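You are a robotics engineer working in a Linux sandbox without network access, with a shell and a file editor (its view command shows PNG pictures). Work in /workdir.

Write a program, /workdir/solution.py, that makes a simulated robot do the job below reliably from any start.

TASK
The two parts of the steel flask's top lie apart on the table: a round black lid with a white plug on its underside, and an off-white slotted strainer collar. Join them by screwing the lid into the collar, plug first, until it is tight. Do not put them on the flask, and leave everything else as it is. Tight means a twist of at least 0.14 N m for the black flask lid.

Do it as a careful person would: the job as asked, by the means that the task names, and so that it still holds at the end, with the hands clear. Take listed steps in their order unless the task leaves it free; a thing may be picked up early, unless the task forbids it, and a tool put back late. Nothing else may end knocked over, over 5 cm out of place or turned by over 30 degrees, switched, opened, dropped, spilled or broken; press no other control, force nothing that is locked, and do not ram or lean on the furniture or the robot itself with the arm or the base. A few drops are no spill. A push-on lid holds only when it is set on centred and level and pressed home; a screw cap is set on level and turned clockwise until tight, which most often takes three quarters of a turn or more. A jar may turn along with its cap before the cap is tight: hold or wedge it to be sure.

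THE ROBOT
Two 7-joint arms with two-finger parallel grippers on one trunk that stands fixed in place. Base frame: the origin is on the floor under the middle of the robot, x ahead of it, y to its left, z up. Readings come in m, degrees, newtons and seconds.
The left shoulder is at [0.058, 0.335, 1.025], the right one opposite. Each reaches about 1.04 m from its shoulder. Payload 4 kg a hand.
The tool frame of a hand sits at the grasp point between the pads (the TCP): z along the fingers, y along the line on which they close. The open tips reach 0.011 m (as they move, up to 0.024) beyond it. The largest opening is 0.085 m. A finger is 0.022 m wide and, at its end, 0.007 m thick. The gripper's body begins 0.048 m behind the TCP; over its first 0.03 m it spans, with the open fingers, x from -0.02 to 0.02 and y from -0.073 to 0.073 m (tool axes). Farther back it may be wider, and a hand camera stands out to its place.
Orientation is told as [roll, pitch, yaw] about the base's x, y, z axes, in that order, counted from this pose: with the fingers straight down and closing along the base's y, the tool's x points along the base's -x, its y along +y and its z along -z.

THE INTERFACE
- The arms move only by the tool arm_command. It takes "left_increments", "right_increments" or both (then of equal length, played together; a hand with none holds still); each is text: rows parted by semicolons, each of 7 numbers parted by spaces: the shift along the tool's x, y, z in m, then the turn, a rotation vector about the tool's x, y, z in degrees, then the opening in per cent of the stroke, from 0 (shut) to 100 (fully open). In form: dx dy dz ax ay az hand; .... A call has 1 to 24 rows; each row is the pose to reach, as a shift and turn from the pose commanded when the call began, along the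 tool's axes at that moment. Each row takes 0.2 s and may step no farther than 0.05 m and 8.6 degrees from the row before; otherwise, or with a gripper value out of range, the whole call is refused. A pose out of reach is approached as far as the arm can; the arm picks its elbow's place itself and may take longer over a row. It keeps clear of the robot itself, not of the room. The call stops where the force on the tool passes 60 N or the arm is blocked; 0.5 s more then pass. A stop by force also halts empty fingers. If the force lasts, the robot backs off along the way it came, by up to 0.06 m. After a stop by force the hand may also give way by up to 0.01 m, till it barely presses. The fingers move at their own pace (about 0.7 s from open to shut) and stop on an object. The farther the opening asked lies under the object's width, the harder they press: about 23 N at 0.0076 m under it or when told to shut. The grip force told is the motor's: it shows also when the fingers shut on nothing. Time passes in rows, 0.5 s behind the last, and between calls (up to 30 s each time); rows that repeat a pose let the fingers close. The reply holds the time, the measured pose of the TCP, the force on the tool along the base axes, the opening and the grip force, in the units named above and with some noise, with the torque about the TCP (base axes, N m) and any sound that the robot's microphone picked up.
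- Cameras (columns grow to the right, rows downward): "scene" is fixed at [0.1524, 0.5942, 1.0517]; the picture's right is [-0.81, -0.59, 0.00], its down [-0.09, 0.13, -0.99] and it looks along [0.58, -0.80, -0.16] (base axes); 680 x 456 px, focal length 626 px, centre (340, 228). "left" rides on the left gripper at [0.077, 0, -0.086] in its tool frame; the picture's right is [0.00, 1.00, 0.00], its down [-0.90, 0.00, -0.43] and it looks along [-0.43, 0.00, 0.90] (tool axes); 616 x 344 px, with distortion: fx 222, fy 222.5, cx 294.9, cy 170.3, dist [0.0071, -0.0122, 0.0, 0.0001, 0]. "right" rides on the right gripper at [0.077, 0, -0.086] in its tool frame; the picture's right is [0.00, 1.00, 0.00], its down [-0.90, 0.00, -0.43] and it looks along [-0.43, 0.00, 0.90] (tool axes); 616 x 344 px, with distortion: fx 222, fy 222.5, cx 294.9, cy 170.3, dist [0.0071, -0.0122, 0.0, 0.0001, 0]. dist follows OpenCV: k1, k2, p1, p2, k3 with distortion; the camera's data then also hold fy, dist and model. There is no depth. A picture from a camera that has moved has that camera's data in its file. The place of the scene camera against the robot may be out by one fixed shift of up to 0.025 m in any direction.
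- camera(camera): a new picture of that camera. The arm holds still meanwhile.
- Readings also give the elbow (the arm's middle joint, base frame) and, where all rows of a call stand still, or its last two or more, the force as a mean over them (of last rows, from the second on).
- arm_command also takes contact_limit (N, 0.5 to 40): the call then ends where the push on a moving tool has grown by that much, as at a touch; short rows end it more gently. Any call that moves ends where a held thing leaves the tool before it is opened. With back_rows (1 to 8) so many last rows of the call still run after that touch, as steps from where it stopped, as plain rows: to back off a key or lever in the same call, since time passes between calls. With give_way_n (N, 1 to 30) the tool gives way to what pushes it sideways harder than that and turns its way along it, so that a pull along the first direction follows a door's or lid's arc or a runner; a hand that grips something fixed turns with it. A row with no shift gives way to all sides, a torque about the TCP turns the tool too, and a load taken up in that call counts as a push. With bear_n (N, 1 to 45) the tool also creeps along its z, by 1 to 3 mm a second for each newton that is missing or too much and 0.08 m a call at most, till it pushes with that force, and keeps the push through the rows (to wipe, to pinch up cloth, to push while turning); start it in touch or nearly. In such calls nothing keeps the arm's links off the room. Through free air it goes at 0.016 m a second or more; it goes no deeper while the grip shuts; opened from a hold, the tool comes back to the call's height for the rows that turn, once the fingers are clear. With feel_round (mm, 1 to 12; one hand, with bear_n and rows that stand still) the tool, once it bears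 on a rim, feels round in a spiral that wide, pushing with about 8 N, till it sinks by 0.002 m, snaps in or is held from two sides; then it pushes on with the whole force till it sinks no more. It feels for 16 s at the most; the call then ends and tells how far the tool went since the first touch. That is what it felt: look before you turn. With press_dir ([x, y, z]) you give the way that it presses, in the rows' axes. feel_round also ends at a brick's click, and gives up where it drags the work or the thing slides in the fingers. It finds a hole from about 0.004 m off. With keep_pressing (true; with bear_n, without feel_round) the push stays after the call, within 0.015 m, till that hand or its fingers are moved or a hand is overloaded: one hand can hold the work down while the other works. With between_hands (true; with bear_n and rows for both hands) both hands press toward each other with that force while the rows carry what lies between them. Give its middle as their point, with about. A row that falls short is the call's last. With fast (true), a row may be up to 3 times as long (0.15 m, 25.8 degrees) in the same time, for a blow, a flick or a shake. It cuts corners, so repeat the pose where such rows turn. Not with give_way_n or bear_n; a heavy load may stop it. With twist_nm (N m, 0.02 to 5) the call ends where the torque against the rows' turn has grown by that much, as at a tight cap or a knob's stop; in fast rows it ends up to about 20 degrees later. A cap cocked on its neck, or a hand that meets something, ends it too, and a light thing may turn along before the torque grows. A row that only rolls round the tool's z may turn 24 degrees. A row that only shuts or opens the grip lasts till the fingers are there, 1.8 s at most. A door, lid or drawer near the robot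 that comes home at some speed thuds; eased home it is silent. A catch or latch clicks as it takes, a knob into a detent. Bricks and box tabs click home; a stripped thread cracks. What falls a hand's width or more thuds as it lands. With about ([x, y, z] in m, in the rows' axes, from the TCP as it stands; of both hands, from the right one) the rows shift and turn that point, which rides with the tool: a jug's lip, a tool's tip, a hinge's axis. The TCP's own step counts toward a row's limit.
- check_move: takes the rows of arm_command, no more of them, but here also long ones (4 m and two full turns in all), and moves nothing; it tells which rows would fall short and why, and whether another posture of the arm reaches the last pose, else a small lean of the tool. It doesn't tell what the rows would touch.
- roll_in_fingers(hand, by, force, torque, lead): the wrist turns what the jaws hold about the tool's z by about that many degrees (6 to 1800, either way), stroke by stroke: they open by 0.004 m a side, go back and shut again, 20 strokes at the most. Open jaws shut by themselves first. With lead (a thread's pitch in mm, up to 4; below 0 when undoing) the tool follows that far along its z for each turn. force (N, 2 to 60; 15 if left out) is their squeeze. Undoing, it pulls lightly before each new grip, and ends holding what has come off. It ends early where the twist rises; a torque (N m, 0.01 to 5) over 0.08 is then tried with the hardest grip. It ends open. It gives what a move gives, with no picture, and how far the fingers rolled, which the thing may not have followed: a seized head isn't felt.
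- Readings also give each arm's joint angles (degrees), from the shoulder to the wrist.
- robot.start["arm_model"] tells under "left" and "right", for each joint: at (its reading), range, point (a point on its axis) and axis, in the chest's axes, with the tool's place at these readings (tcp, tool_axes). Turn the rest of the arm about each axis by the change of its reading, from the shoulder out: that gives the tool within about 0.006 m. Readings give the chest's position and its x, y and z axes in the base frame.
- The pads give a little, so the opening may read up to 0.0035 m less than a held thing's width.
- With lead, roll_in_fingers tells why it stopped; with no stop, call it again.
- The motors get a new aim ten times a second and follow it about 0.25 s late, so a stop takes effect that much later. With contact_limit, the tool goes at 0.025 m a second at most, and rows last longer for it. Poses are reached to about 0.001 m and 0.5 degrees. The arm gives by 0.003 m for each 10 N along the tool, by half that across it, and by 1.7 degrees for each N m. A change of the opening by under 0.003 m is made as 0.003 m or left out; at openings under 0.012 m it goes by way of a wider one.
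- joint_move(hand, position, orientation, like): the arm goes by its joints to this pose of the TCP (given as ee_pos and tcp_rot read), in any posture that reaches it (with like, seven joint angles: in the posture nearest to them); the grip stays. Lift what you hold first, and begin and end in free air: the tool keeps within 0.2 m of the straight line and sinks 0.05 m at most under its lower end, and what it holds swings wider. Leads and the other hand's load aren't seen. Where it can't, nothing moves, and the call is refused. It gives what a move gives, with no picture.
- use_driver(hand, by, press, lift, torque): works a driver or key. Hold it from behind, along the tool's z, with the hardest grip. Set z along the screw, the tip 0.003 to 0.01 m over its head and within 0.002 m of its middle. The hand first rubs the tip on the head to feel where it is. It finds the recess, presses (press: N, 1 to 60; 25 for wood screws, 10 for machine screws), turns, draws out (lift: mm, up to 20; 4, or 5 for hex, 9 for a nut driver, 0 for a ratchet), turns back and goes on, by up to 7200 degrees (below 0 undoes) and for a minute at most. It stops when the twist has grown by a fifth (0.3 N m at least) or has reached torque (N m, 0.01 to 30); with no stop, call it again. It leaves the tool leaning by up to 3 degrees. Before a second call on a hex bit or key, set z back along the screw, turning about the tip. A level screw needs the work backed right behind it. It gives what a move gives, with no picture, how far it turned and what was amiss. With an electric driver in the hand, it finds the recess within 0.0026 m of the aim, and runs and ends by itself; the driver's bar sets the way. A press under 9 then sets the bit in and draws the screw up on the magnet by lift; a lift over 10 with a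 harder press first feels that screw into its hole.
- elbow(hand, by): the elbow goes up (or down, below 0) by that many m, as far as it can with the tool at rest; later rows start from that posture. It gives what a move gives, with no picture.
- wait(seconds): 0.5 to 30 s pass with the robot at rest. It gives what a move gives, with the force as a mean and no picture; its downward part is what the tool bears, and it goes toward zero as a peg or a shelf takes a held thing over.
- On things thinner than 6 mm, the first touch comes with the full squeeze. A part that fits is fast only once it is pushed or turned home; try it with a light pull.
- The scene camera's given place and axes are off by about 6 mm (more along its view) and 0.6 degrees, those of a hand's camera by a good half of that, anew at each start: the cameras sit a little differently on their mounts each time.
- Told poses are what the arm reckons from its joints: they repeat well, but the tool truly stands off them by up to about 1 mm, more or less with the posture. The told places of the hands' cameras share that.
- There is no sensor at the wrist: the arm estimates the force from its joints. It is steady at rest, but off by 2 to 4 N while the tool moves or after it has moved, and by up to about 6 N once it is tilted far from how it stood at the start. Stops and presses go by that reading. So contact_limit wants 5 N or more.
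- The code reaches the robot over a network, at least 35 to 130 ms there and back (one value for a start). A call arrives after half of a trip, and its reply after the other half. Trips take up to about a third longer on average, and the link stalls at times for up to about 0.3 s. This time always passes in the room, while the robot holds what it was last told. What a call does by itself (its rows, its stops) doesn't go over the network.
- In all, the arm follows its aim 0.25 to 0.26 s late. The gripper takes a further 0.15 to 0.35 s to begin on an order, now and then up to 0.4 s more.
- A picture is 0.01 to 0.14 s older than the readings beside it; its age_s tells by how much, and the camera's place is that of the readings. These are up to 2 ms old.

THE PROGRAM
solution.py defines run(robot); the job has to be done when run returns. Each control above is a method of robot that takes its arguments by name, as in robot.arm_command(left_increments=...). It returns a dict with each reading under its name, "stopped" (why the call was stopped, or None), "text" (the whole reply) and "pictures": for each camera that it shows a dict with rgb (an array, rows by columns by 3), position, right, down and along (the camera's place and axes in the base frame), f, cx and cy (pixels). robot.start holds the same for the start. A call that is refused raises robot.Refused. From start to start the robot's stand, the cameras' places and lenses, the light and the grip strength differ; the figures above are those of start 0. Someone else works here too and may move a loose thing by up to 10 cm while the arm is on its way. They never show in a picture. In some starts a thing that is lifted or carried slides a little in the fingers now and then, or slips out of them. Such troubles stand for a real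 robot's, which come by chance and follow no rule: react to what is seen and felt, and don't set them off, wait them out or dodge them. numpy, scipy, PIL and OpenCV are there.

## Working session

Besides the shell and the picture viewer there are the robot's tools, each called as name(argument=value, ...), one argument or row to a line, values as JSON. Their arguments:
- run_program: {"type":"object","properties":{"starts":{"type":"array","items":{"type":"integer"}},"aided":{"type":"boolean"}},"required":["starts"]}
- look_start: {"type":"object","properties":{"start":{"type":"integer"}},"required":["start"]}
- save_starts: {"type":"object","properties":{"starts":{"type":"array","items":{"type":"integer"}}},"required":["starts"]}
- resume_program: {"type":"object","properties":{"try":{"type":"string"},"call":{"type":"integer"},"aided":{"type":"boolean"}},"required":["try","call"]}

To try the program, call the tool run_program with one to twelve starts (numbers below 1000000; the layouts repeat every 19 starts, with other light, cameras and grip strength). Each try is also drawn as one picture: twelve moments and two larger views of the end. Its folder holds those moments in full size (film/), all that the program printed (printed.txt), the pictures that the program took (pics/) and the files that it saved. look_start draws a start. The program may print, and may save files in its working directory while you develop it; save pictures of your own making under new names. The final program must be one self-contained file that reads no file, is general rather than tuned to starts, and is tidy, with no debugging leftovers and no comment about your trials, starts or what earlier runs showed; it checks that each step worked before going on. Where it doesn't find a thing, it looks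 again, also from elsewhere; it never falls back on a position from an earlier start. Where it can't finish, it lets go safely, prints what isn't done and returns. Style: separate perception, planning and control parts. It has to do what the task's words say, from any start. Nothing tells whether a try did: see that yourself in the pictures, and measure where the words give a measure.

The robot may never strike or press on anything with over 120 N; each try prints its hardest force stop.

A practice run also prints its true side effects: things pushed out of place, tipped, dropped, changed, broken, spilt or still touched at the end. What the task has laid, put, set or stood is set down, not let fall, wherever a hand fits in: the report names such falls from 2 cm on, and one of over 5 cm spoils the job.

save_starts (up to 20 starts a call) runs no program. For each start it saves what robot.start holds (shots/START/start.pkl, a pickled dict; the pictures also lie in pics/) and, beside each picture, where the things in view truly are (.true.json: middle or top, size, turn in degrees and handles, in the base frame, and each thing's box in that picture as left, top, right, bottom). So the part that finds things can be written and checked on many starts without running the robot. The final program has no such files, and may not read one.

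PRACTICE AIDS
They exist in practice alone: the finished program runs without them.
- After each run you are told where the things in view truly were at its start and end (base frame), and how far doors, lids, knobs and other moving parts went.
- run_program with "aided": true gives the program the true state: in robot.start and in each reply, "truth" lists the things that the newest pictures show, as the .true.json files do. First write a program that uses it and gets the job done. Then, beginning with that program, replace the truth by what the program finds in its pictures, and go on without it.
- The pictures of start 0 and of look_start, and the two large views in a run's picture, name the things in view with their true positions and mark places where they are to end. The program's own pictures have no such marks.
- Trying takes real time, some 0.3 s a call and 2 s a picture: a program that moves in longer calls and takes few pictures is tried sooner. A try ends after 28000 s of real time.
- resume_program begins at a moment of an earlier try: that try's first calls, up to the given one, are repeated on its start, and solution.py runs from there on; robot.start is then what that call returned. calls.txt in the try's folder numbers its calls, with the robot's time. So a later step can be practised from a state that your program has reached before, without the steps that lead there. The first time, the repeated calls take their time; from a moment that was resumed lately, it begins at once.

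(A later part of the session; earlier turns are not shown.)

View /workdir/pics/z.jpg

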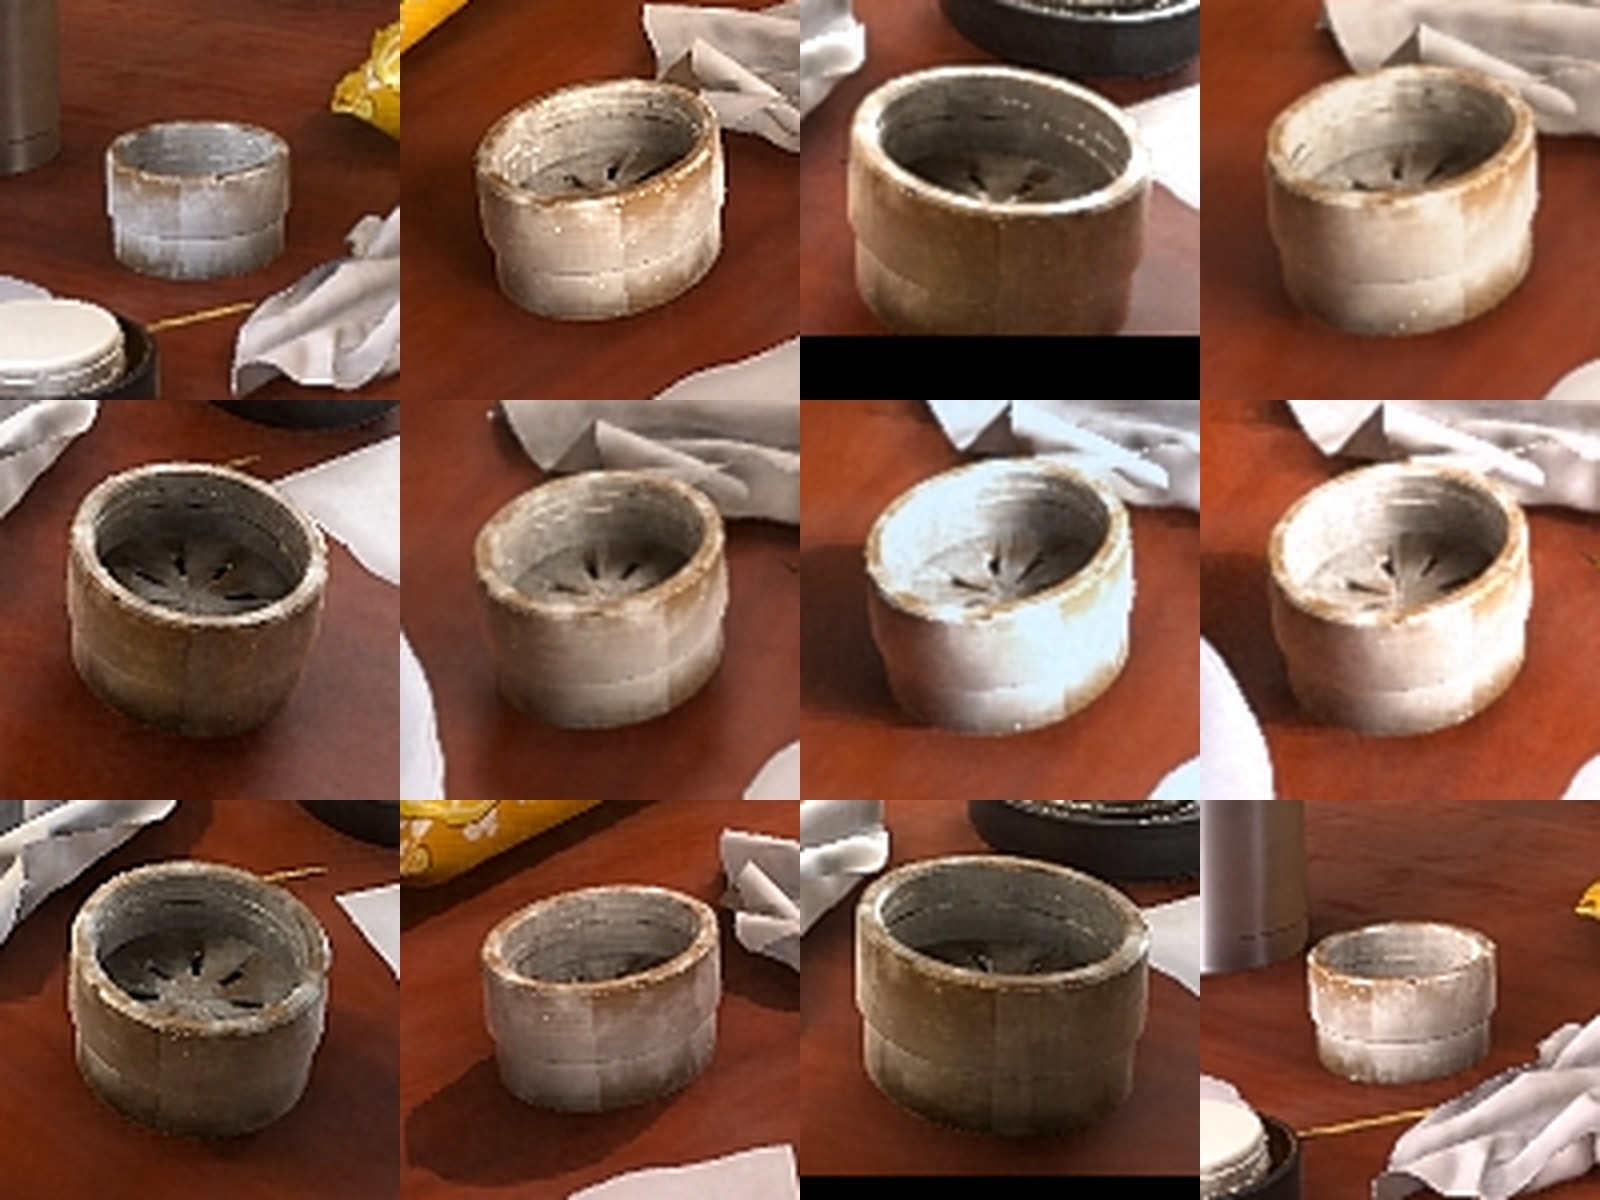

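View /workdir/pics/z2.jpg

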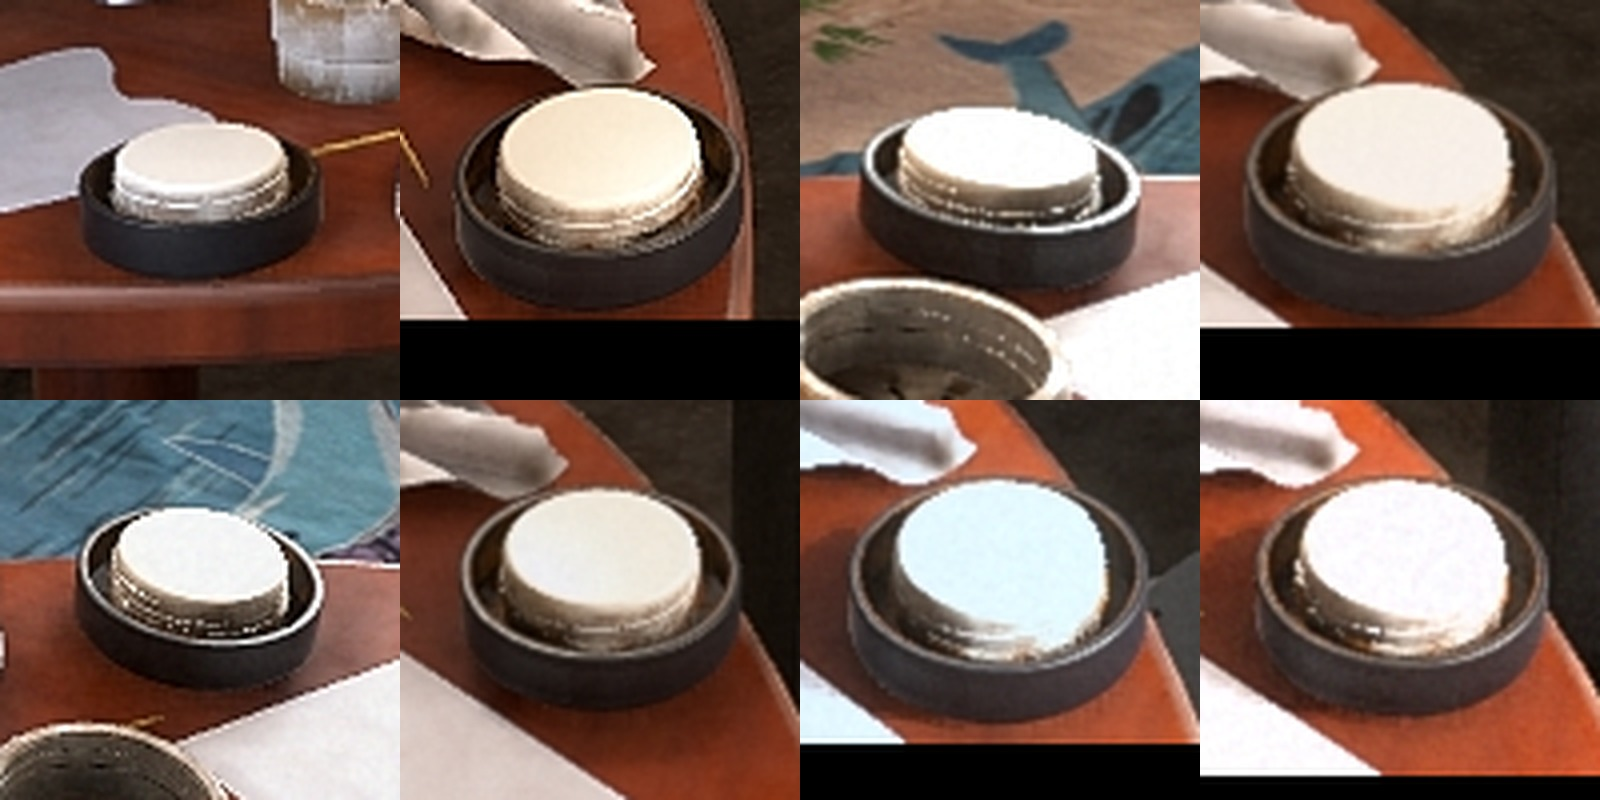

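```bash
cd /workdir
cat > explib.py <<'E'
import numpy as np, json
from scipy.spatial.transform import Rotation as Rot
R0=np.diag([-1.,1,-1])
def rpy(r,p,y): return Rot.from_euler('xyz',[r,p,y],degrees=True).as_matrix()@R0
class X:
    def __init__(s,robot):
        s.r=robot; s.last=robot.start; s.grip={h:min(100,robot.start[h+'_opening']/0.085*100) for h in('left','right')}
    def pose(s,h): return np.array(s.last[h+'_ee_pos']), rpy(*s.last[h+'_tcp_rot'])
    def show(s,tag,h):
        l=s.last
        print(tag,'t',l['t'],h,l[h+'_ee_pos'],l[h+'_tcp_rot'],'F',l[h+'_contact_force'],'T',l[h+'_ft_torque'],'op',l[h+'_opening'],l[h+'_finger_force'],'stop',l['stopped'],list(l.get('pictures',{})))
    def rows(s,h,rows,**k):
        txt='; '.join(' '.join(f'{v:.5f}' for v in r) for r in rows)
        s.last=s.r.arm_command(**{h+'_increments':txt},**k); s.grip[h]=rows[-1][6]
        return s.last
    def go(s,h,p=None,R=None,g=None,step=0.03,ang=8,**k):
        while True:
            p0,Ra=s.pose(h)
            p1=p0 if p is None else np.array(p,float); R1=Ra if R is None else R
            d=Ra.T@(p1-p0); w=np.degrees(Rot.from_matrix(Ra.T@R1).as_rotvec())
            n=max(1,int(np.ceil(max(np.linalg.norm(d)/step,np.linalg.norm(w)/ang))))
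            gg=s.grip[h] if g is None else g
            s.rows(h,[[*(d*i/n),*(w*i/n),gg] for i in range(1,min(n,24)+1)],**k)
            if n<=24 or s.last['stopped']: return s.last
    def hand(s,h,g): return s.rows(h,[[0]*6+[g]])
    def truth(s,name):
        for t in s.last.get('truth',[]):
            if name in t['name']: return t
E
cat > exp1.py <<'E'
def run(robot):
    x=X(robot)
    c=np.array(x.truth('collar')['centre']); l=np.array(x.truth('black')['centre'])
    x.go('right',[c[0]-0.03,c[1],0.88],rpy(0,0,0)); x.show('a','right'); print(x.last['text'])
    robot.camera(camera='right')
    x.go('right',[c[0],c[1],0.81],rpy(0,0,0)); x.show('a','right')
    robot.camera(camera='right')
    x.go('right',[c[0],c[1],0.777],rpy(0,0,0),step=0.01); x.show('a','right')
    x.hand('right',0); x.show('grip','right')
    robot.camera(camera='right')
    x.go('right',[c[0],c[1],0.812],rpy(0,0,0),step=0.01); x.show('lift','right')
    x.go('right',[l[0],l[1],0.812],rpy(0,0,0),step=0.02); x.show('over','right')
    r=robot.camera(camera='right'); print(r['text']); print(r.get('truth'))
    r=robot.camera(camera='scene'); print([t for t in r.get('truth') if 'collar' in t['name'] or 'black' in t['name']])
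    x.go('right',[l[0],l[1],0.775],rpy(0,0,0),step=0.002,contact_limit=8); x.show('down','right'); print(x.last['text'])
    r=robot.camera(camera='right')
    r=robot.camera(camera='scene'); print([t for t in r.get('truth') if 'collar' in t['name'] or 'black' in t['name']])
    for k in range(6):
        x.rows('right',[[0,0,0,0,0,8*i,0] for i in range(1,6)],bear_n=10); x.show('turn','right')
        r=robot.camera(camera='scene'); print([t for t in r.get('truth') if 'collar' in t['name'] or 'black' in t['name']])
    x.hand('right',100)
    x.go('right',x.pose('right')[0]+[0,0,0.1])
E
cat explib.py exp1.py > solution.py
```

```text
(no output)
```

run_program(
  starts=[3],
  aided=true,
)

```text
start 3: the program ran to its end; ended at 29 s after 28 calls; force stops 0; side effects: none; picture: runs/002_start3/film.png
truly, at the start (base frame, m): white strainer collar middle [0.686, -0.052, 0.758], turned -90.0 degrees; wipe pack lid middle [0.635, -0.255, 0.79], turned to -0.0 degrees (shut 0.0, open 150.0); wet wipe pack middle [0.635, -0.256, 0.766], turned -158.0 degrees; crumpled wipe middle [0.591, -0.052, 0.748], its own corners [[0.568, 0.014, 0.745], [0.54, -0.071, 0.75], [0.612, -0.13, 0.749], [0.606, 0.031, 0.743]], 51% lying open; black flask lid middle [0.644, 0.078, 0.752], turned -90.0 degrees; used toothpick middle [0.647, 0.002, 0.741], turned -114.0 degrees; steel flask middle [0.821, -0.08, 0.846], turned 150.0 degrees; folded wipe middle [0.746, 0.084, 0.74], its own corners [[0.811, 0.148, 0.74], [0.778, -0.014, 0.74], [0.72, 0.008, 0.74], [0.805, 0.143, 0.741]], 63% lying open; water bottle middle [0.869, -0.005, 0.829], turned -90.0 degrees
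truly, at the end (base frame, m): white strainer collar middle [0.645, 0.078, 0.77], turned 30.0 degrees; black flask lid middle [0.645, 0.078, 0.752], turned -92.0 degrees; used toothpick middle [0.647, 0.002, 0.741], turned -114.0 degrees; folded wipe middle [0.746, 0.084, 0.74], its own corners [[0.811, 0.148, 0.74], [0.778, -0.014, 0.74], [0.72, 0.008, 0.74], [0.805, 0.143, 0.741]], 63% lying open; crumpled wipe middle [0.591, -0.052, 0.748], its own corners [[0.568, 0.014, 0.745], [0.54, -0.071, 0.75], [0.612, -0.13, 0.749], [0.606, 0.031, 0.743]], 51% lying open; steel flask middle [0.821, -0.08, 0.846], turned 150.0 degrees; water bottle middle [0.869, -0.005, 0.829], turned -90.0 degrees; flat remote number nine key middle [0.943, 0.115, 0.754], slid to -0.0 (shut 0.0, open 0.001); flat remote brighter key middle [0.941, 0.127, 0.754], slid to -0.0 (shut 0.0, open 0.001); flat remote number six key middle [0.945, 0.103, 0.754], slid to -0.0 (shut 0.0, open 0.001); flat remote number three key middle [0.946, 0.091, 0.754], slid to -0.0 (shut 0.0, open 0.001); flat remote channel up key middle [0.931, 0.201, 0.754], slid to -0.0 (shut 0.0, open 0.001); flat remote channel down key middle [0.929, 0.213, 0.754], slid to -0.0 (shut 0.0, open 0.001); flat remote control middle [0.951, 0.159, 0.747], turned -82.0 degrees; wipe pack lid middle [0.635, -0.255, 0.79], turned to -0.0 degrees (shut 0.0, open 150.0); battery cover middle [0.963, 0.163, 0.773], turned -75.0 degrees
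truly, parts that move: wipe pack lid turns from 0 (shut) to 150 (open) degrees: -0 at the start, -0 to -0 on the way, -0 at the end; flat remote number nine key slides from 0 (shut) to 1 (open) mm: -0 at the start, -0 to -0 on the way, -0 at the end; flat remote brighter key slides from 0 (shut) to 1 (open) mm: -0 at the start, -0 to -0 on the way, -0 at the end; flat remote number six key slides from 0 (shut) to 1 (open) mm: -0 at the start, -0 to -0 on the way, -0 at the end; flat remote number three key slides from 0 (shut) to 1 (open) mm: -0 at the start, -0 to -0 on the way, -0 at the end; flat remote channel up key slides from 0 (shut) to 1 (open) mm: -0 at the start, -0 to -0 on the way, -0 at the end; flat remote channel down key slides from 0 (shut) to 1 (open) mm: -0 at the start, -0 to -0 on the way, -0 at the end
 stop None []
[{'name': 'white strainer collar', 'centre': [0.645, 0.078, 0.773], 'size': [0.064, 0.062, 0.037], 'yaw': -130.0, 'tilt': 180, 'foot_top_z': [0.754, 0.791]}, {'name': 'black flask lid', 'centre': [0.645, 0.078, 0.753], 'size': [0.073, 0.073, 0.025], 'yaw': -92.0, 'tilt': 180, 'foot_top_z': [0.74, 0.765]}]
turn t 18.9 right [0.6454, 0.0786, 0.7904] [0.1, -0.1, -80.2] F [-1.0, -1.1, 9.0] T [0.04, 0.06, 0.0] op 0.0637 21.9 stop None []
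[{'name': 'white strainer collar', 'centre': [0.645, 0.078, 0.772], 'size': [0.064, 0.062, 0.037], 'yaw': -170.0, 'tilt': 180, 'foot_top_z': [0.754, 0.791]}, {'name': 'black flask lid', 'centre': [0.645, 0.078, 0.752], 'size': [0.073, 0.073, 0.025], 'yaw': -92.0, 'tilt': 180, 'foot_top_z': [0.74, 0.765]}]
turn t 20.5 right [0.6458, 0.0785, 0.79] [0.0, 0.4, -119.9] F [-1.3, -1.1, 10.2] T [-0.09, -0.06, 0.09] op 0.0637 22.0 stop None []
[{'name': 'white strainer collar', 'centre': [0.645, 0.078, 0.772], 'size': [0.064, 0.062, 0.037], 'yaw': 150.0, 'tilt': 180, 'foot_top_z': [0.753, 0.79]}, {'name': 'black flask lid', 'centre': [0.645, 0.078, 0.752], 'size': [0.073, 0.073, 0.025], 'yaw': -92.0, 'tilt': 180, 'foot_top_z': [0.74, 0.765]}]
turn t 22.2 right [0.6459, 0.0782, 0.7896] [0.0, 0.3, -159.8] F [-0.8, -0.8, 9.5] T [-0.07, 0.1, 0.04] op 0.0637 21.7 stop None []
[{'name': 'white strainer collar', 'centre': [0.645, 0.078, 0.771], 'size': [0.064, 0.062, 0.037], 'yaw': 110.0, 'tilt': 180, 'foot_top_z': [0.753, 0.79]}, {'name': 'black flask lid', 'centre': [0.645, 0.078, 0.752], 'size': [0.073, 0.073, 0.025], 'yaw': -92.0, 'tilt': 180, 'foot_top_z': [0.74, 0.765]}]
turn t 23.9 right [0.6461, 0.0779, 0.7892] [0.0, 0.3, 160.0] F [-0.1, -0.8, 10.3] T [-0.23, 0.12, 0.0] op 0.0637 22.2 stop None []
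[{'name': 'white strainer collar', 'centre': [0.646, 0.078, 0.771], 'size': [0.064, 0.062, 0.037], 'yaw': 70.0, 'tilt': 180, 'foot_top_z': [0.752, 0.789]}, {'name': 'black flask lid', 'centre': [0.646, 0.078, 0.752], 'size': [0.073, 0.073, 0.025], 'yaw': -93.0, 'tilt': 180, 'foot_top_z': [0.74, 0.765]}]
turn t 25.6 right [0.6456, 0.0778, 0.7887] [-0.3, 0.2, 120.1] F [1.4, 0.0, 9.3] T [-0.14, 0.44, 0.1] op 0.0637 21.7 stop None []
[{'name': 'white strainer collar', 'centre': [0.645, 0.079, 0.77], 'size': [0.064, 0.062, 0.037], 'yaw': 30.0, 'tilt': 180, 'foot_top_z': [0.752, 0.789]}, {'name': 'black flask lid', 'centre': [0.645, 0.079, 0.753], 'size': [0.073, 0.073, 0.025], 'yaw': -92.0, 'tilt': 180, 'foot_top_z': [0.74, 0.765]}]
```

```bash
cd /workdir; ls runs/002_start3 runs/002_start3/*/; cut -c1-400 runs/002_start3/printed.txt | head -90; cat runs/002_start3/calls.txt | cut -c1-150 | head -40
```

```text
runs/002_start3:
calls.txt
film
film.png
pics
printed.txt
solution.py

runs/002_start3/film/:
00_0s.png
01_7s.png
02_12s.png
03_12s.png
04_16s.png
05_17s.png
06_19s.png
07_21s.png
08_22s.png
09_24s.png
10_26s.png
11_29s.png

runs/002_start3/pics/:
000_left.json
000_left.png
000_right.json
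000_right.png
000_scene.json
000_scene.png
002_right.json
002_right.png
004_right.json
004_right.png
008_right.json
008_right.png
012_right.json
012_right.png
013_scene.json
013_scene.png
015_right.json
015_right.png
016_scene.json
016_scene.png
018_scene.json
018_scene.png
020_scene.json
020_scene.png
022_scene.json
022_scene.png
024_scene.json
024_scene.png
026_scene.json
026_scene.png
028_scene.json
028_scene.png
a t 2.9 right [0.6564, -0.0525, 0.8805] [0.0, 0.0, 0.0] F [-0.2, 0.1, 0.1] T [0.09, 0.03, -0.06] op 0.0851 0.1 stop None []
t: 2.9
left_ee_pos: [0.5142, 0.1743, 1.0314]
left_tcp_rot: [0.0, 0.1, -0.1]
left_contact_force: [0.2, 0.6, 0.4]
left_ft_torque: [-0.18, 0.05, 0.06]
left_opening: 0.0851
left_finger_force: 0.0
left_joint angles: [-3.5, 28.8, -36.9, 77.1, 17.1, 79.7, 147.0]
left_elbow: [0.259, 0.349, 1.3951]
right_ee_pos: [0.6564, -0.0525, 0.8805]
right_tcp_rot: [0.0, 0.0, 0.0]
right_contact_force: [-0.2, 0.1, 0.1]
right_ft_torque: [0.09, 0.03, -0.06]
right_opening: 0.0851
right_finger_force: 0.1
right_joint angles: [13.2, 61.0, -37.7, 44.9, 32.7, 81.6, 140.9]
right_elbow: [0.4182, -0.2529, 1.2319]
right joints allow a turn about the tool's z of: [340.0, -40.0]
chest position: [-0.0001, 0.0002, 1.0248]
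chest axes: [[1.0, 0.0, 0.0], [0.0, 1.0, 0.0], [0.0, 0.0, 1.0]]
a t 4.3 right [0.6858, -0.052, 0.8096] [0.0, 0.1, 0.0] F [0.7, -0.2, -0.5] T [0.2, 0.07, -0.06] op 0.0851 0.1 stop None []
a t 6.6 right [0.6854, -0.0511, 0.7768] [0.0, 0.0, 0.0] F [1.0, 0.3, 1.5] T [0.09, 0.2, 0.04] op 0.0851 0.1 stop None []
grip t 8.5 right [0.6854, -0.051, 0.777] [0.0, 0.0, 0.0] F [1.2, 0.1, 1.4] T [0.09, 0.24, 0.04] op 0.0637 22.0 stop None []
lift t 9.9 right [0.6866, -0.0516, 0.8117] [0.0, 0.0, 0.0] F [-0.8, -0.1, -1.5] T [0.19, -0.03, -0.24] op 0.0637 21.5 stop None []
over t 11.9 right [0.6443, 0.0766, 0.8122] [-0.1, -0.1, 0.0] F [0.9, -0.4, 0.4] T [0.17, 0.13, -0.01] op 0.0637 21.8 stop None []
taken
[{'name': 'white strainer collar', 'centre': [0.645, 0.077, 0.794], 'size': [0.064, 0.062, 0.037], 'yaw': -90.0, 'tilt': 180, 'foot_top_z': [0.775, 0.812]}, {'name': 'black flask lid', 'centre': [0.644, 0.078, 0.752], 'size': [0.073, 0.073, 0.025], 'yaw': -90.0, 'tilt': 180, 'foot_top_z': [0.74, 0.765]}, {'name': 'used toothpick', 'centre': [0.647, 0.002, 0.741], 'size': [0.065, 0.002, 0.002], 'ya
[{'name': 'white strainer collar', 'centre': [0.644, 0.077, 0.794], 'size': [0.064, 0.062, 0.037], 'yaw': -90.0, 'tilt': 180, 'foot_top_z': [0.775, 0.812]}, {'name': 'black flask lid', 'centre': [0.644, 0.078, 0.752], 'size': [0.073, 0.073, 0.025], 'yaw': -90.0, 'tilt': 180, 'foot_top_z': [0.74, 0.765]}]
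down t 15.4 right [0.6441, 0.0784, 0.7913] [0.0, 0.0, 0.0] F [-1.2, -0.5, 2.5] T [0.15, -0.15, 0.03] op 0.0637 22.2 stop stopped in row 15 (right hand): the force on the tool changed by as much as was asked; the commanded pose now lies on the row's line, as far along as the tool got []
t: 15.4
left_ee_pos: [0.5142, 0.1744, 1.0314]
left_tcp_rot: [0.0, 0.1, 0.0]
left_contact_force: [-0.1, 0.3, 0.3]
left_ft_torque: [-0.15, -0.01, 0.1]
left_opening: 0.0851
left_finger_force: 0.0
left_joint angles: [-3.5, 28.8, -36.9, 77.1, 17.1, 79.7, 147.0]
left_elbow: [0.259, 0.349, 1.3951]
right_ee_pos: [0.6441, 0.0784, 0.7913]
right_tcp_rot: [0.0, 0.0, 0.0]
right_contact_force: [-1.2, -0.5, 2.5]
right_ft_torque: [0.15, -0.15, 0.03]
right_opening: 0.0637
right_finger_force: 22.2
right_joint angles: [29.1, 75.5, -33.6, 25.0, 32.7, 83.5, 137.3]
right_elbow: [0.418, -0.138, 1.133]
right joints allow a turn about the tool's z of: [320.0, -40.0]
chest position: [-0.0001, 0.0002, 1.0248]
chest axes: [[1.0, 0.0, 0.0], [0.0, 1.0, 0.0], [0.0, 0.0, 1.0]]
stopped in row 15 (right hand): the force on the tool changed by as much as was asked; the commanded pose now lies on the row's line, as far along as the tool got
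[{'name': 'white strainer collar', 'centre': [0.645, 0.078, 0.773], 'size': [0.064, 0.062, 0.037], 'yaw': -90.0, 'tilt': 180, 'foot_top_z': [0.754, 0.792]}, {'name': 'black flask lid', 'centre': [0.645, 0.078, 0.752], 'size': [0.073, 0.073, 0.025], 'yaw': -90.0, 'tilt': 180, 'foot_top_z': [0.74, 0.765]}]
turn t 17.2 right [0.6445, 0.0783, 0.7909] [0.1, -0.1, -40.0] F [-0.3, 0.4, 9.4] T [-0.11, 0.33, 0.1] op 0.0637 22.0 stop None []
[{'name': 'white strainer collar', 'centre': [0.645, 0.078, 0.773], 'size': [0.064, 0.062, 0.037], 'yaw': -130.0, 'tilt': 180, 'foot_top_z': [0.754, 0.791]}, {'name': 'black flask lid', 'centre': [0.645, 0.078, 0.753], 'size': [0.073, 0.073, 0.025], 'yaw': -92.0, 'tilt': 180, 'foot_top_z': [0.74, 0.765]}]
turn t 18.9 right [0.6454, 0.0786, 0.7904] [0.1, -0.1, -80.2] F [-1.0, -1.1, 9.0] T [0.04, 0.06, 0.0] op 0.0637 21.9 stop None []
[{'name': 'white strainer collar', 'centre': [0.645, 0.078, 0.772], 'size': [0.064, 0.062, 0.037], 'yaw': -170.0, 'tilt': 180, 'foot_top_z': [0.754, 0.791]}, {'name': 'black flask lid', 'centre': [0.645, 0.078, 0.752], 'size': [0.073, 0.073, 0.025], 'yaw': -92.0, 'tilt': 180, 'foot_top_z': [0.74, 0.765]}]
turn t 20.5 right [0.6458, 0.0785, 0.79] [0.0, 0.4, -119.9] F [-1.3, -1.1, 10.2] T [-0.09, -0.06, 0.09] op 0.0637 22.0 stop None []
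[{'name': 'white strainer collar', 'centre': [0.645, 0.078, 0.772], 'size': [0.064, 0.062, 0.037], 'yaw': 150.0, 'tilt': 180, 'foot_top_z': [0.753, 0.79]}, {'name': 'black flask lid', 'centre': [0.645, 0.078, 0.752], 'size': [0.073, 0.073, 0.025], 'yaw': -92.0, 'tilt': 180, 'foot_top_z': [0.74, 0.765]}]
turn t 22.2 right [0.6459, 0.0782, 0.7896] [0.0, 0.3, -159.8] F [-0.8, -0.8, 9.5] T [-0.07, 0.1, 0.04] op 0.0637 21.7 stop None []
[{'name': 'white strainer collar', 'centre': [0.645, 0.078, 0.771], 'size': [0.064, 0.062, 0.037], 'yaw': 110.0, 'tilt': 180, 'foot_top_z': [0.753, 0.79]}, {'name': 'black flask lid', 'centre': [0.645, 0.078, 0.752], 'size': [0.073, 0.073, 0.025], 'yaw': -92.0, 'tilt': 180, 'foot_top_z': [0.74, 0.765]}]
turn t 23.9 right [0.6461, 0.0779, 0.7892] [0.0, 0.3, 160.0] F [-0.1, -0.8, 10.3] T [-0.23, 0.12, 0.0] op 0.0637 22.2 stop None []
[{'name': 'white strainer collar', 'centre': [0.646, 0.078, 0.771], 'size': [0.064, 0.062, 0.037], 'yaw': 70.0, 'tilt': 180, 'foot_top_z': [0.752, 0.789]}, {'name': 'black flask lid', 'centre': [0.646, 0.078, 0.752], 'size': [0.073, 0.073, 0.025], 'yaw': -93.0, 'tilt': 180, 'foot_top_z': [0.74, 0.765]}]
turn t 25.6 right [0.6456, 0.0778, 0.7887] [-0.3, 0.2, 120.1] F [1.4, 0.0, 9.3] T [-0.14, 0.44, 0.1] op 0.0637 21.7 stop None []
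[{'name': 'white strainer collar', 'centre': [0.645, 0.079, 0.77], 'size': [0.064, 0.062, 0.037], 'yaw': 30.0, 'tilt': 180, 'foot_top_z': [0.752, 0.789]}, {'name': 'black flask lid', 'centre': [0.645, 0.079, 0.753], 'size': [0.073, 0.073, 0.025], 'yaw': -92.0, 'tilt': 180, 'foot_top_z': [0.74, 0.765]}]
1 2.9 s arm_command
2 3.0 s camera
3 4.3 s arm_command
4 4.3 s camera
5 6.6 s arm_command
6 8.5 s arm_command
7 8.6 s camera
8 9.9 s arm_command
9 11.9 s arm_command
10 11.9 s camera
11 12.0 s camera
12 15.4 s arm_command
13 15.5 s camera
14 15.6 s camera
15 17.2 s arm_command
16 17.2 s camera
17 18.9 s arm_command
18 18.9 s camera
19 20.5 s arm_command
20 20.6 s camera
21 22.2 s arm_command
22 22.3 s camera
23 23.9 s arm_command
24 24.0 s camera
25 25.6 s arm_command
26 25.6 s camera
27 27.2 s arm_command
28 28.6 s arm_command
```

View /workdir/runs/002_start3/film.png

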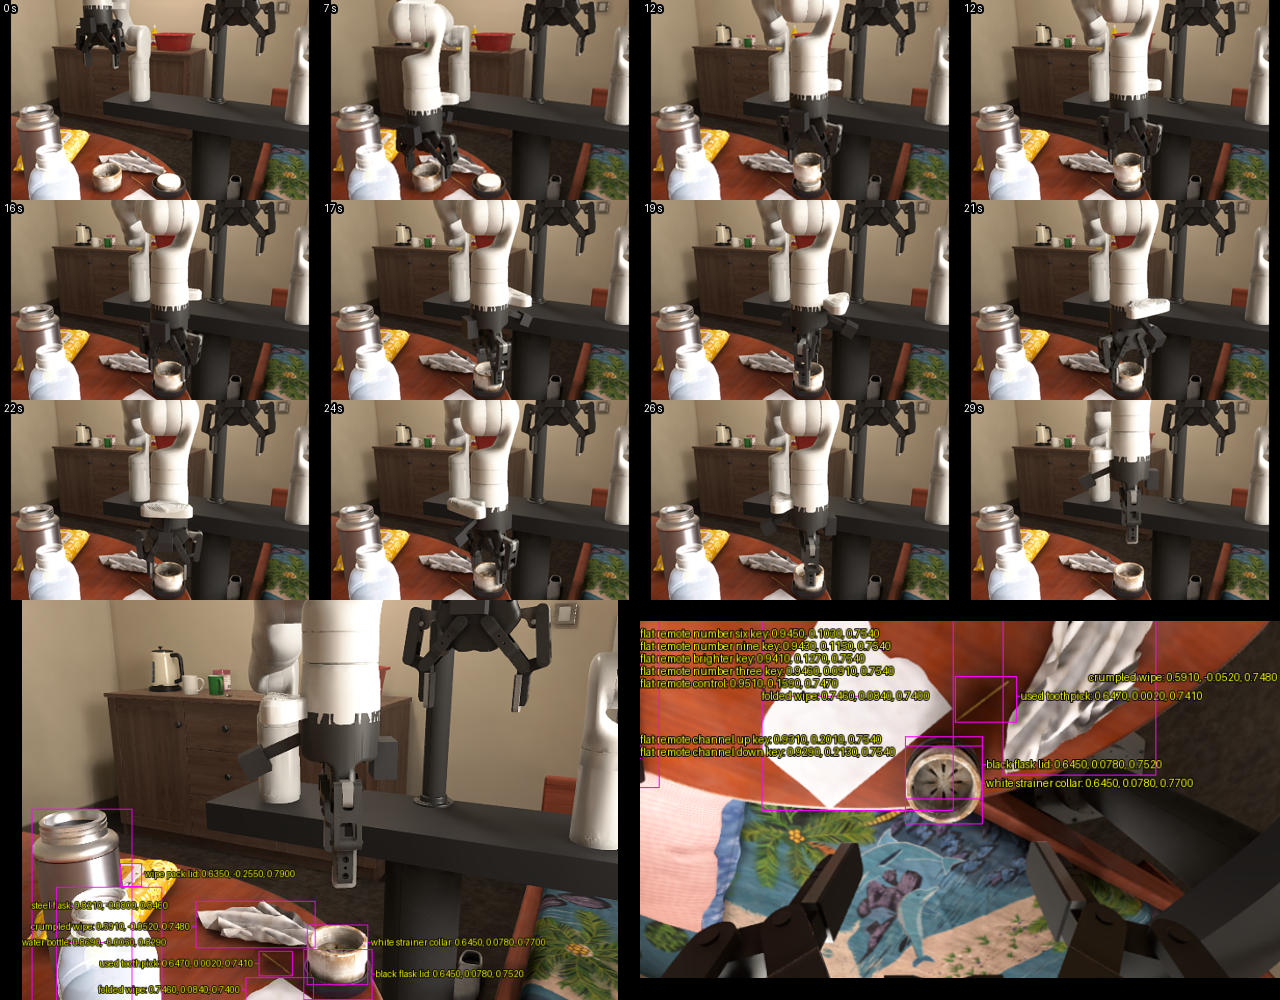

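```bash
cd /workdir
cat > exp2.py <<'E'
def tr(x):
    c=x.truth('collar'); l=x.truth('black')
    return (c['centre'],c['yaw'],l['centre'],l['yaw'],'rel',(l['yaw']-c['yaw'])%360) if c and l else None
def sh(x,tag,h='right'):
    l=x.last
    print(tag,l[h+'_ee_pos'],l[h+'_tcp_rot'],'F',l[h+'_contact_force'],'T',l[h+'_ft_torque'],l[h+'_opening'],l[h+'_finger_force'],l['stopped'],tr(x))
def run(robot):
    x=X(robot)
    x.hand('right',100)
    p,R=x.pose('right')
    for y in (-160,-80,0): x.go('right',p,rpy(0,0,y))
    x.hand('right',0); sh(x,'grip')
    for k in range(18):
        x.rows('right',[[0,0,0,0,0,5*min(i,3),0] for i in range(1,6)],bear_n=25); sh(x,'turn')
    x.hand('right',100)
    x.go('right',x.pose('right')[0]+[0,0,0.1])
E
cat explib.py exp2.py > solution.py
```

```text
(no output)
```

resume_program(
  try="002_start3",
  call=26,
  aided=true,
)

```text
start 3: the program ran to its end; ended at 68 s after 25 calls; force stops 0; side effects: none; picture: runs/003_start3/film.png
truly, at the start (base frame, m): white strainer collar middle [0.686, -0.052, 0.758], turned -90.0 degrees; wipe pack lid middle [0.635, -0.255, 0.79], turned to -0.0 degrees (shut 0.0, open 150.0); wet wipe pack middle [0.635, -0.256, 0.766], turned -158.0 degrees; crumpled wipe middle [0.591, -0.052, 0.748], its own corners [[0.568, 0.014, 0.745], [0.54, -0.071, 0.75], [0.612, -0.13, 0.749], [0.606, 0.031, 0.743]], 51% lying open; black flask lid middle [0.644, 0.078, 0.752], turned -90.0 degrees; used toothpick middle [0.647, 0.002, 0.741], turned -114.0 degrees; steel flask middle [0.821, -0.08, 0.846], turned 150.0 degrees; folded wipe middle [0.746, 0.084, 0.74], its own corners [[0.811, 0.148, 0.74], [0.778, -0.014, 0.74], [0.72, 0.008, 0.74], [0.805, 0.143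, 0.741]], 63% lying open; water bottle middle [0.869, -0.005, 0.829], turned -90.0 degrees
truly, at the end (base frame, m): white strainer collar middle [0.65, 0.077, 0.77], turned 116.0 degrees; black flask lid middle [0.65, 0.077, 0.752], turned 41.0 degrees; used toothpick middle [0.647, 0.002, 0.741], turned -114.0 degrees; folded wipe middle [0.747, 0.083, 0.74], its own corners [[0.81, 0.149, 0.74], [0.783, -0.014, 0.74], [0.723, 0.006, 0.74], [0.804, 0.144, 0.741]], 63% lying open; crumpled wipe middle [0.591, -0.052, 0.748], its own corners [[0.568, 0.014, 0.745], [0.54, -0.071, 0.75], [0.612, -0.13, 0.749], [0.606, 0.031, 0.743]], 51% lying open; steel flask middle [0.821, -0.08, 0.846], turned 150.0 degrees; water bottle middle [0.869, -0.005, 0.829], turned -90.0 degrees; flat remote number nine key middle [0.943, 0.115, 0.754], slid to -0.0 (shut 0.0, open 0.001); flat remote brighter key middle [0.941, 0.127, 0.754], slid to -0.0 (shut 0.0, open 0.001); flat remote number six key middle [0.945, 0.103, 0.754], slid to -0.0 (shut 0.0, open 0.001); flat remote number three key middle [0.946, 0.091, 0.754], slid to -0.0 (shut 0.0, open 0.001); flat remote power key middle [0.948, 0.077, 0.754], slid to -0.0 (shut 0.0, open 0.001); flat remote channel up key middle [0.931, 0.201, 0.754], slid to -0.0 (shut 0.0, open 0.001); flat remote channel down key middle [0.929, 0.213, 0.754], slid to -0.0 (shut 0.0, open 0.001); flat remote number two key middle [0.961, 0.093, 0.754], slid to -0.0 (shut 0.0, open 0.001); flat remote control middle [0.951, 0.159, 0.747], turned -82.0 degrees
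truly, parts that move: wipe pack lid turns from 0 (shut) to 150 (open) degrees: -0 at the start, -0 to -0 on the way, -0 at the end; flat remote number nine key slides from 0 (shut) to 1 (open) mm: -0 at the start, -0 to -0 on the way, -0 at the end; flat remote brighter key slides from 0 (shut) to 1 (open) mm: -0 at the start, -0 to -0 on the way, -0 at the end; flat remote number six key slides from 0 (shut) to 1 (open) mm: -0 at the start, -0 to -0 on the way, -0 at the end; flat remote number three key slides from 0 (shut) to 1 (open) mm: -0 at the start, -0 to -0 on the way, -0 at the end; flat remote power key slides from 0 (shut) to 1 (open) mm: -0 at the start, -0 to -0 on the way, -0 at the end; flat remote channel up key slides from 0 (shut) to 1 (open) mm: -0 at the start, -0 to -0 on the way, -0 at the end; flat remote channel down key slides from 0 (shut) to 1 (open) mm: -0 at the start, -0 to -0 on the way, -0 at the end
-0.3, -75.0] F [-0.3, -3.2, 25.0] T [-0.34, 0.32, 0.16] 0.0621 20.1 None ([0.651, 0.078, 0.77], -49.0, [0.651, 0.078, 0.752], -124.0, 'rel', 285.0)
turn [0.6517, 0.0783, 0.7763] [0.7, 0.1, -89.9] F [-0.3, -3.7, 24.9] T [-0.08, 0.36, 0.0] 0.0621 19.6 None ([0.652, 0.079, 0.77], -64.0, [0.652, 0.079, 0.752], -139.0, 'rel', 285.0)
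turn [0.6514, 0.0785, 0.7763] [0.5, 0.3, -105.0] F [0.6, -3.0, 25.7] T [-0.14, 0.38, 0.14] 0.0621 19.6 None ([0.652, 0.08, 0.77], -79.0, [0.652, 0.08, 0.752], -154.0, 'rel', 285.0)
turn [0.6513, 0.0791, 0.7761] [0.4, 0.9, -120.0] F [-0.7, -2.4, 25.5] T [-0.16, 0.35, 0.05] 0.0614 19.3 None ([0.652, 0.08, 0.77], -94.0, [0.652, 0.08, 0.752], -169.0, 'rel', 285.0)
turn [0.6515, 0.0805, 0.7762] [0.2, 0.9, -134.9] F [-0.9, -3.8, 25.4] T [0.12, 0.07, 0.07] 0.0614 19.8 None ([0.652, 0.081, 0.77], -109.0, [0.652, 0.081, 0.752], 176.0, 'rel', 285.0)
turn [0.6517, 0.0803, 0.7761] [0.1, 1.1, -149.9] F [-0.5, -2.5, 24.7] T [-0.12, 0.22, 0.0] 0.0614 19.9 None ([0.653, 0.081, 0.77], -124.0, [0.653, 0.081, 0.752], 161.0, 'rel', 285.0)
turn [0.652, 0.08, 0.7761] [0.0, 1.1, -164.9] F [0.4, -1.6, 25.4] T [-0.06, 0.26, 0.13] 0.0621 19.8 None ([0.653, 0.08, 0.77], -139.0, [0.653, 0.08, 0.752], 146.0, 'rel', 285.0)
turn [0.6525, 0.08, 0.7759] [-0.1, 1.2, -179.9] F [1.3, -2.7, 24.9] T [-0.04, 0.29, 0.0] 0.0621 19.0 None ([0.654, 0.08, 0.77], -154.0, [0.654, 0.08, 0.752], 131.0, 'rel', 285.0)
turn [0.6527, 0.0784, 0.776] [-0.3, 1.2, 165.0] F [2.7, -2.0, 25.3] T [-0.28, 0.44, 0.05] 0.0621 19.8 None ([0.654, 0.078, 0.77], -169.0, [0.654, 0.078, 0.752], 116.0, 'rel', 285.0)
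turn [0.6521, 0.0789, 0.7759] [-0.3, 1.1, 150.0] F [4.4, -1.6, 25.3] T [-0.42, 0.59, 0.03] 0.0621 19.7 None ([0.653, 0.078, 0.77], 176.0, [0.653, 0.078, 0.752], 101.0, 'rel', 285.0)
turn [0.6529, 0.0784, 0.776] [-0.4, 1.0, 134.9] F [3.3, -0.9, 25.6] T [-0.49, 0.51, 0.02] 0.0621 19.4 None ([0.654, 0.078, 0.77], 161.0, [0.654, 0.078, 0.752], 86.0, 'rel', 285.0)
turn [0.6526, 0.0774, 0.776] [-0.5, 0.8, 119.9] F [2.9, -3.0, 24.4] T [-0.4, 0.51, 0.19] 0.0621 19.7 None ([0.653, 0.077, 0.77], 146.0, [0.653, 0.077, 0.752], 71.0, 'rel', 285.0)
turn [0.6523, 0.0766, 0.7761] [-0.5, 0.5, 105.0] F [2.2, -4.2, 24.6] T [-0.41, 0.61, 0.05] 0.0621 19.6 None ([0.653, 0.075, 0.77], 131.0, [0.653, 0.076, 0.752], 56.0, 'rel', 285.0)
turn [0.6513, 0.0781, 0.7759] [-0.5, 0.1, 89.9] F [1.3, -4.3, 25.9] T [-0.16, 0.64, 0.08] 0.0621 19.4 None ([0.651, 0.077, 0.77], 116.0, [0.651, 0.077, 0.752], 41.0, 'rel', 285.0)
```

```bash
cd /workdir; head -7 runs/003_start3/printed.txt | cut -c1-260; ls runs
```

```text
grip [0.6455, 0.0782, 0.7883] [-0.1, 0.2, 0.0] F [-0.4, 1.1, 0.6] T [-0.08, 0.05, -0.01] 0.0627 21.1 None ([0.645, 0.078, 0.77], 30.0, [0.645, 0.078, 0.752], -92.0, 'rel', 238.0)
turn [0.648, 0.0793, 0.7851] [0.4, -0.5, -15.0] F [-4.2, -1.8, 20.4] T [-0.14, -0.02, 0.13] 0.0624 21.3 None ([0.647, 0.08, 0.77], 13.0, [0.647, 0.08, 0.752], -94.0, 'rel', 253.0)
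turn [0.6482, 0.0796, 0.7812] [0.6, -0.5, -30.1] F [-3.3, -3.5, 22.4] T [-0.06, 0.33, 0.07] 0.0621 20.3 None ([0.648, 0.08, 0.77], -4.0, [0.648, 0.08, 0.752], -94.0, 'rel', 270.0)
turn [0.6488, 0.0797, 0.7765] [0.6, -0.5, -45.1] F [-4.4, -3.4, 23.4] T [-0.16, 0.19, 0.04] 0.0621 20.1 None ([0.648, 0.08, 0.77], -19.0, [0.648, 0.08, 0.752], -95.0, 'rel', 284.0)
turn [0.6515, 0.0778, 0.7767] [0.6, -0.4, -59.8] F [-0.1, -2.4, 24.9] T [-0.55, 0.45, 0.09] 0.0621 19.6 None ([0.651, 0.079, 0.77], -34.0, [0.651, 0.079, 0.752], -109.0, 'rel', 285.0)
turn [0.6516, 0.0773, 0.7766] [0.6, -0.3, -75.0] F [-0.3, -3.2, 25.0] T [-0.34, 0.32, 0.16] 0.0621 20.1 None ([0.651, 0.078, 0.77], -49.0, [0.651, 0.078, 0.752], -124.0, 'rel', 285.0)
turn [0.6517, 0.0783, 0.7763] [0.7, 0.1, -89.9] F [-0.3, -3.7, 24.9] T [-0.08, 0.36, 0.0] 0.0621 19.6 None ([0.652, 0.079, 0.77], -64.0, [0.652, 0.079, 0.752], -139.0, 'rel', 285.0)
002_start3
003_start3
```

```bash
cd /workdir
cat > expc.py <<'E'
def tr(x):
    c=x.truth('collar'); l=x.truth('black')
    return (c['centre'],c['yaw'],l['centre'],l['yaw'],'rel',(l['yaw']-c['yaw'])%360) if c and l else None
def sh(x,tag,h='right'):
    l=x.last
    print(tag,l[h+'_ee_pos'],l[h+'_tcp_rot'],'F',l[h+'_contact_force'],'T',l[h+'_ft_torque'][2],l[h+'_opening'],l[h+'_finger_force'],(l['stopped'] or '')[:70],tr(x),l.get('sound',''))
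E
cat > exp3.py <<'E'
def run(robot):
    x=X(robot)
    x.hand('right',100)
    p,R=x.pose('right')
    for y in (-160,-80,20): x.go('right',p,rpy(0,0,y))
    x.hand('right',0); sh(x,'grip')
    for k in range(4):
        x.rows('right',[[0,0,0,0,0,4*i,0] for i in range(1,6)],bear_n=8); sh(x,'turn8')
    for tw in (0.3,0.2,0.1):
        x.rows('right',[[0,0,0,0,0,2*i,0] for i in range(1,11)],bear_n=8,twist_nm=tw); sh(x,f'turn8 tw{tw}')
    x.hand('right',100)
    p,R=x.pose('right')
    l=np.array(x.truth('collar')['centre'])
    x.go('right',[l[0],l[1],0.82],rpy(0,0,25))
    x.hand('right',61)
    x.go('right',[l[0],l[1],0.80],rpy(0,0,25),step=0.002,contact_limit=8); sh(x,'rim')
    for n in (20,30,43):
        x.rows('right',[[0,0,0,0,0,0,61] for i in range(1,6)],bear_n=n); sh(x,f'press{n}')
        for tw in (0.5,0.35,0.25,0.15):
            x.rows('right',[[0,0,0,0,0,2*i,61] for i in range(1,11)],bear_n=n,twist_nm=tw); sh(x,f'turn{n} tw{tw}')
    print(x.last['text'][-600:])
    x.go('right',x.pose('right')[0]+[0,0,0.1])
E
cat explib.py expc.py exp3.py > solution.py
```

```text
(no output)
```

resume_program(
  try="002_start3",
  call=26,
  aided=true,
)

```text
start 3: the program crashed; ended at 52 s after 13 calls; force stops 0; side effects: none; picture: runs/004_start3/film.png
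truly, at the start (base frame, m): white strainer collar middle [0.686, -0.052, 0.758], turned -90.0 degrees; wipe pack lid middle [0.635, -0.255, 0.79], turned to -0.0 degrees (shut 0.0, open 150.0); wet wipe pack middle [0.635, -0.256, 0.766], turned -158.0 degrees; crumpled wipe middle [0.591, -0.052, 0.748], its own corners [[0.568, 0.014, 0.745], [0.54, -0.071, 0.75], [0.612, -0.13, 0.749], [0.606, 0.031, 0.743]], 51% lying open; black flask lid middle [0.644, 0.078, 0.752], turned -90.0 degrees; used toothpick middle [0.647, 0.002, 0.741], turned -114.0 degrees; steel flask middle [0.821, -0.08, 0.846], turned 150.0 degrees; folded wipe middle [0.746, 0.084, 0.74], its own corners [[0.811, 0.148, 0.74], [0.778, -0.014, 0.74], [0.72, 0.008, 0.74], [0.805, 0.143, 0.741]], 63% lying open; water bottle middle [0.869, -0.005, 0.829], turned -90.0 degrees
truly, at the end (base frame, m): 
truly, parts that move: wipe pack lid turns from 0 (shut) to 150 (open) degrees: -0 at the start, -0 to -0 on the way, -0 at the end
grip [0.6452, 0.078, 0.7885] [0.2, 0.0, 19.9] F [0.4, 0.1, 1.0] T -0.13 0.0637 21.9  ([0.645, 0.078, 0.77], 30.0, [0.645, 0.078, 0.752], -92.0, 'rel', 238.0) 
turn8 [0.6457, 0.0781, 0.7883] [0.2, -0.2, -0.1] F [-0.4, -0.8, 7.4] T -0.05 0.0637 21.8  ([0.646, 0.078, 0.77], 10.0, [0.646, 0.078, 0.752], -93.0, 'rel', 257.0) 
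turn8 [0.6459, 0.0784, 0.7879] [0.2, -0.2, -20.1] F [-0.9, -0.8, 7.7] T 0.05 0.0637 21.5  ([0.646, 0.079, 0.77], -10.0, [0.646, 0.079, 0.752], -94.0, 'rel', 276.0) 
turn8 [0.6464, 0.0788, 0.7877] [0.1, -0.1, -40.5] F [-1.9, -0.5, 7.2] T -0.11 0.0637 22.3  ([0.646, 0.079, 0.77], -30.0, [0.646, 0.079, 0.753], -96.0, 'rel', 294.0) 
turn8 [0.6467, 0.0783, 0.7877] [0.1, -0.1, -60.3] F [-2.1, -0.3, 7.0] T -0.04 0.0637 22.0  ([0.647, 0.078, 0.77], -50.0, [0.647, 0.078, 0.752], -99.0, 'rel', 311.0) 
turn8 tw0.3 [0.6468, 0.078, 0.7875] [0.2, -0.2, -80.2] F [-1.5, -1.2, 8.4] T -0.02 0.0637 21.7  ([0.647, 0.078, 0.769], -70.0, [0.647, 0.078, 0.752], -100.0, 'rel', 330.0) 
turn8 tw0.2 [0.6473, 0.0787, 0.7875] [0.2, 0.3, -100.0] F [-1.0, -0.3, 7.4] T -0.02 0.0637 21.5  ([0.648, 0.079, 0.769], -90.0, [0.648, 0.079, 0.752], -109.0, 'rel', 341.0) 
turn8 tw0.1 [0.6474, 0.0786, 0.7875] [0.2, 0.3, -105.4] F [-0.9, -0.7, 0.2] T -0.04 0.0637 21.9 stopped in row 3 (right hand): the torque grew by the amount asked; th ([0.648, 0.079, 0.769], -95.0, [0.648, 0.079, 0.753], -114.0, 'rel', 341.0) 
Traceback (most recent call last):
  File "solution.py", line 47, in run
    l=np.array(x.truth('collar')['centre'])
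               ~~~~~~~~~~~~~~~~~^^^^^^^^^^
TypeError: 'NoneType' object is not subscriptable
```

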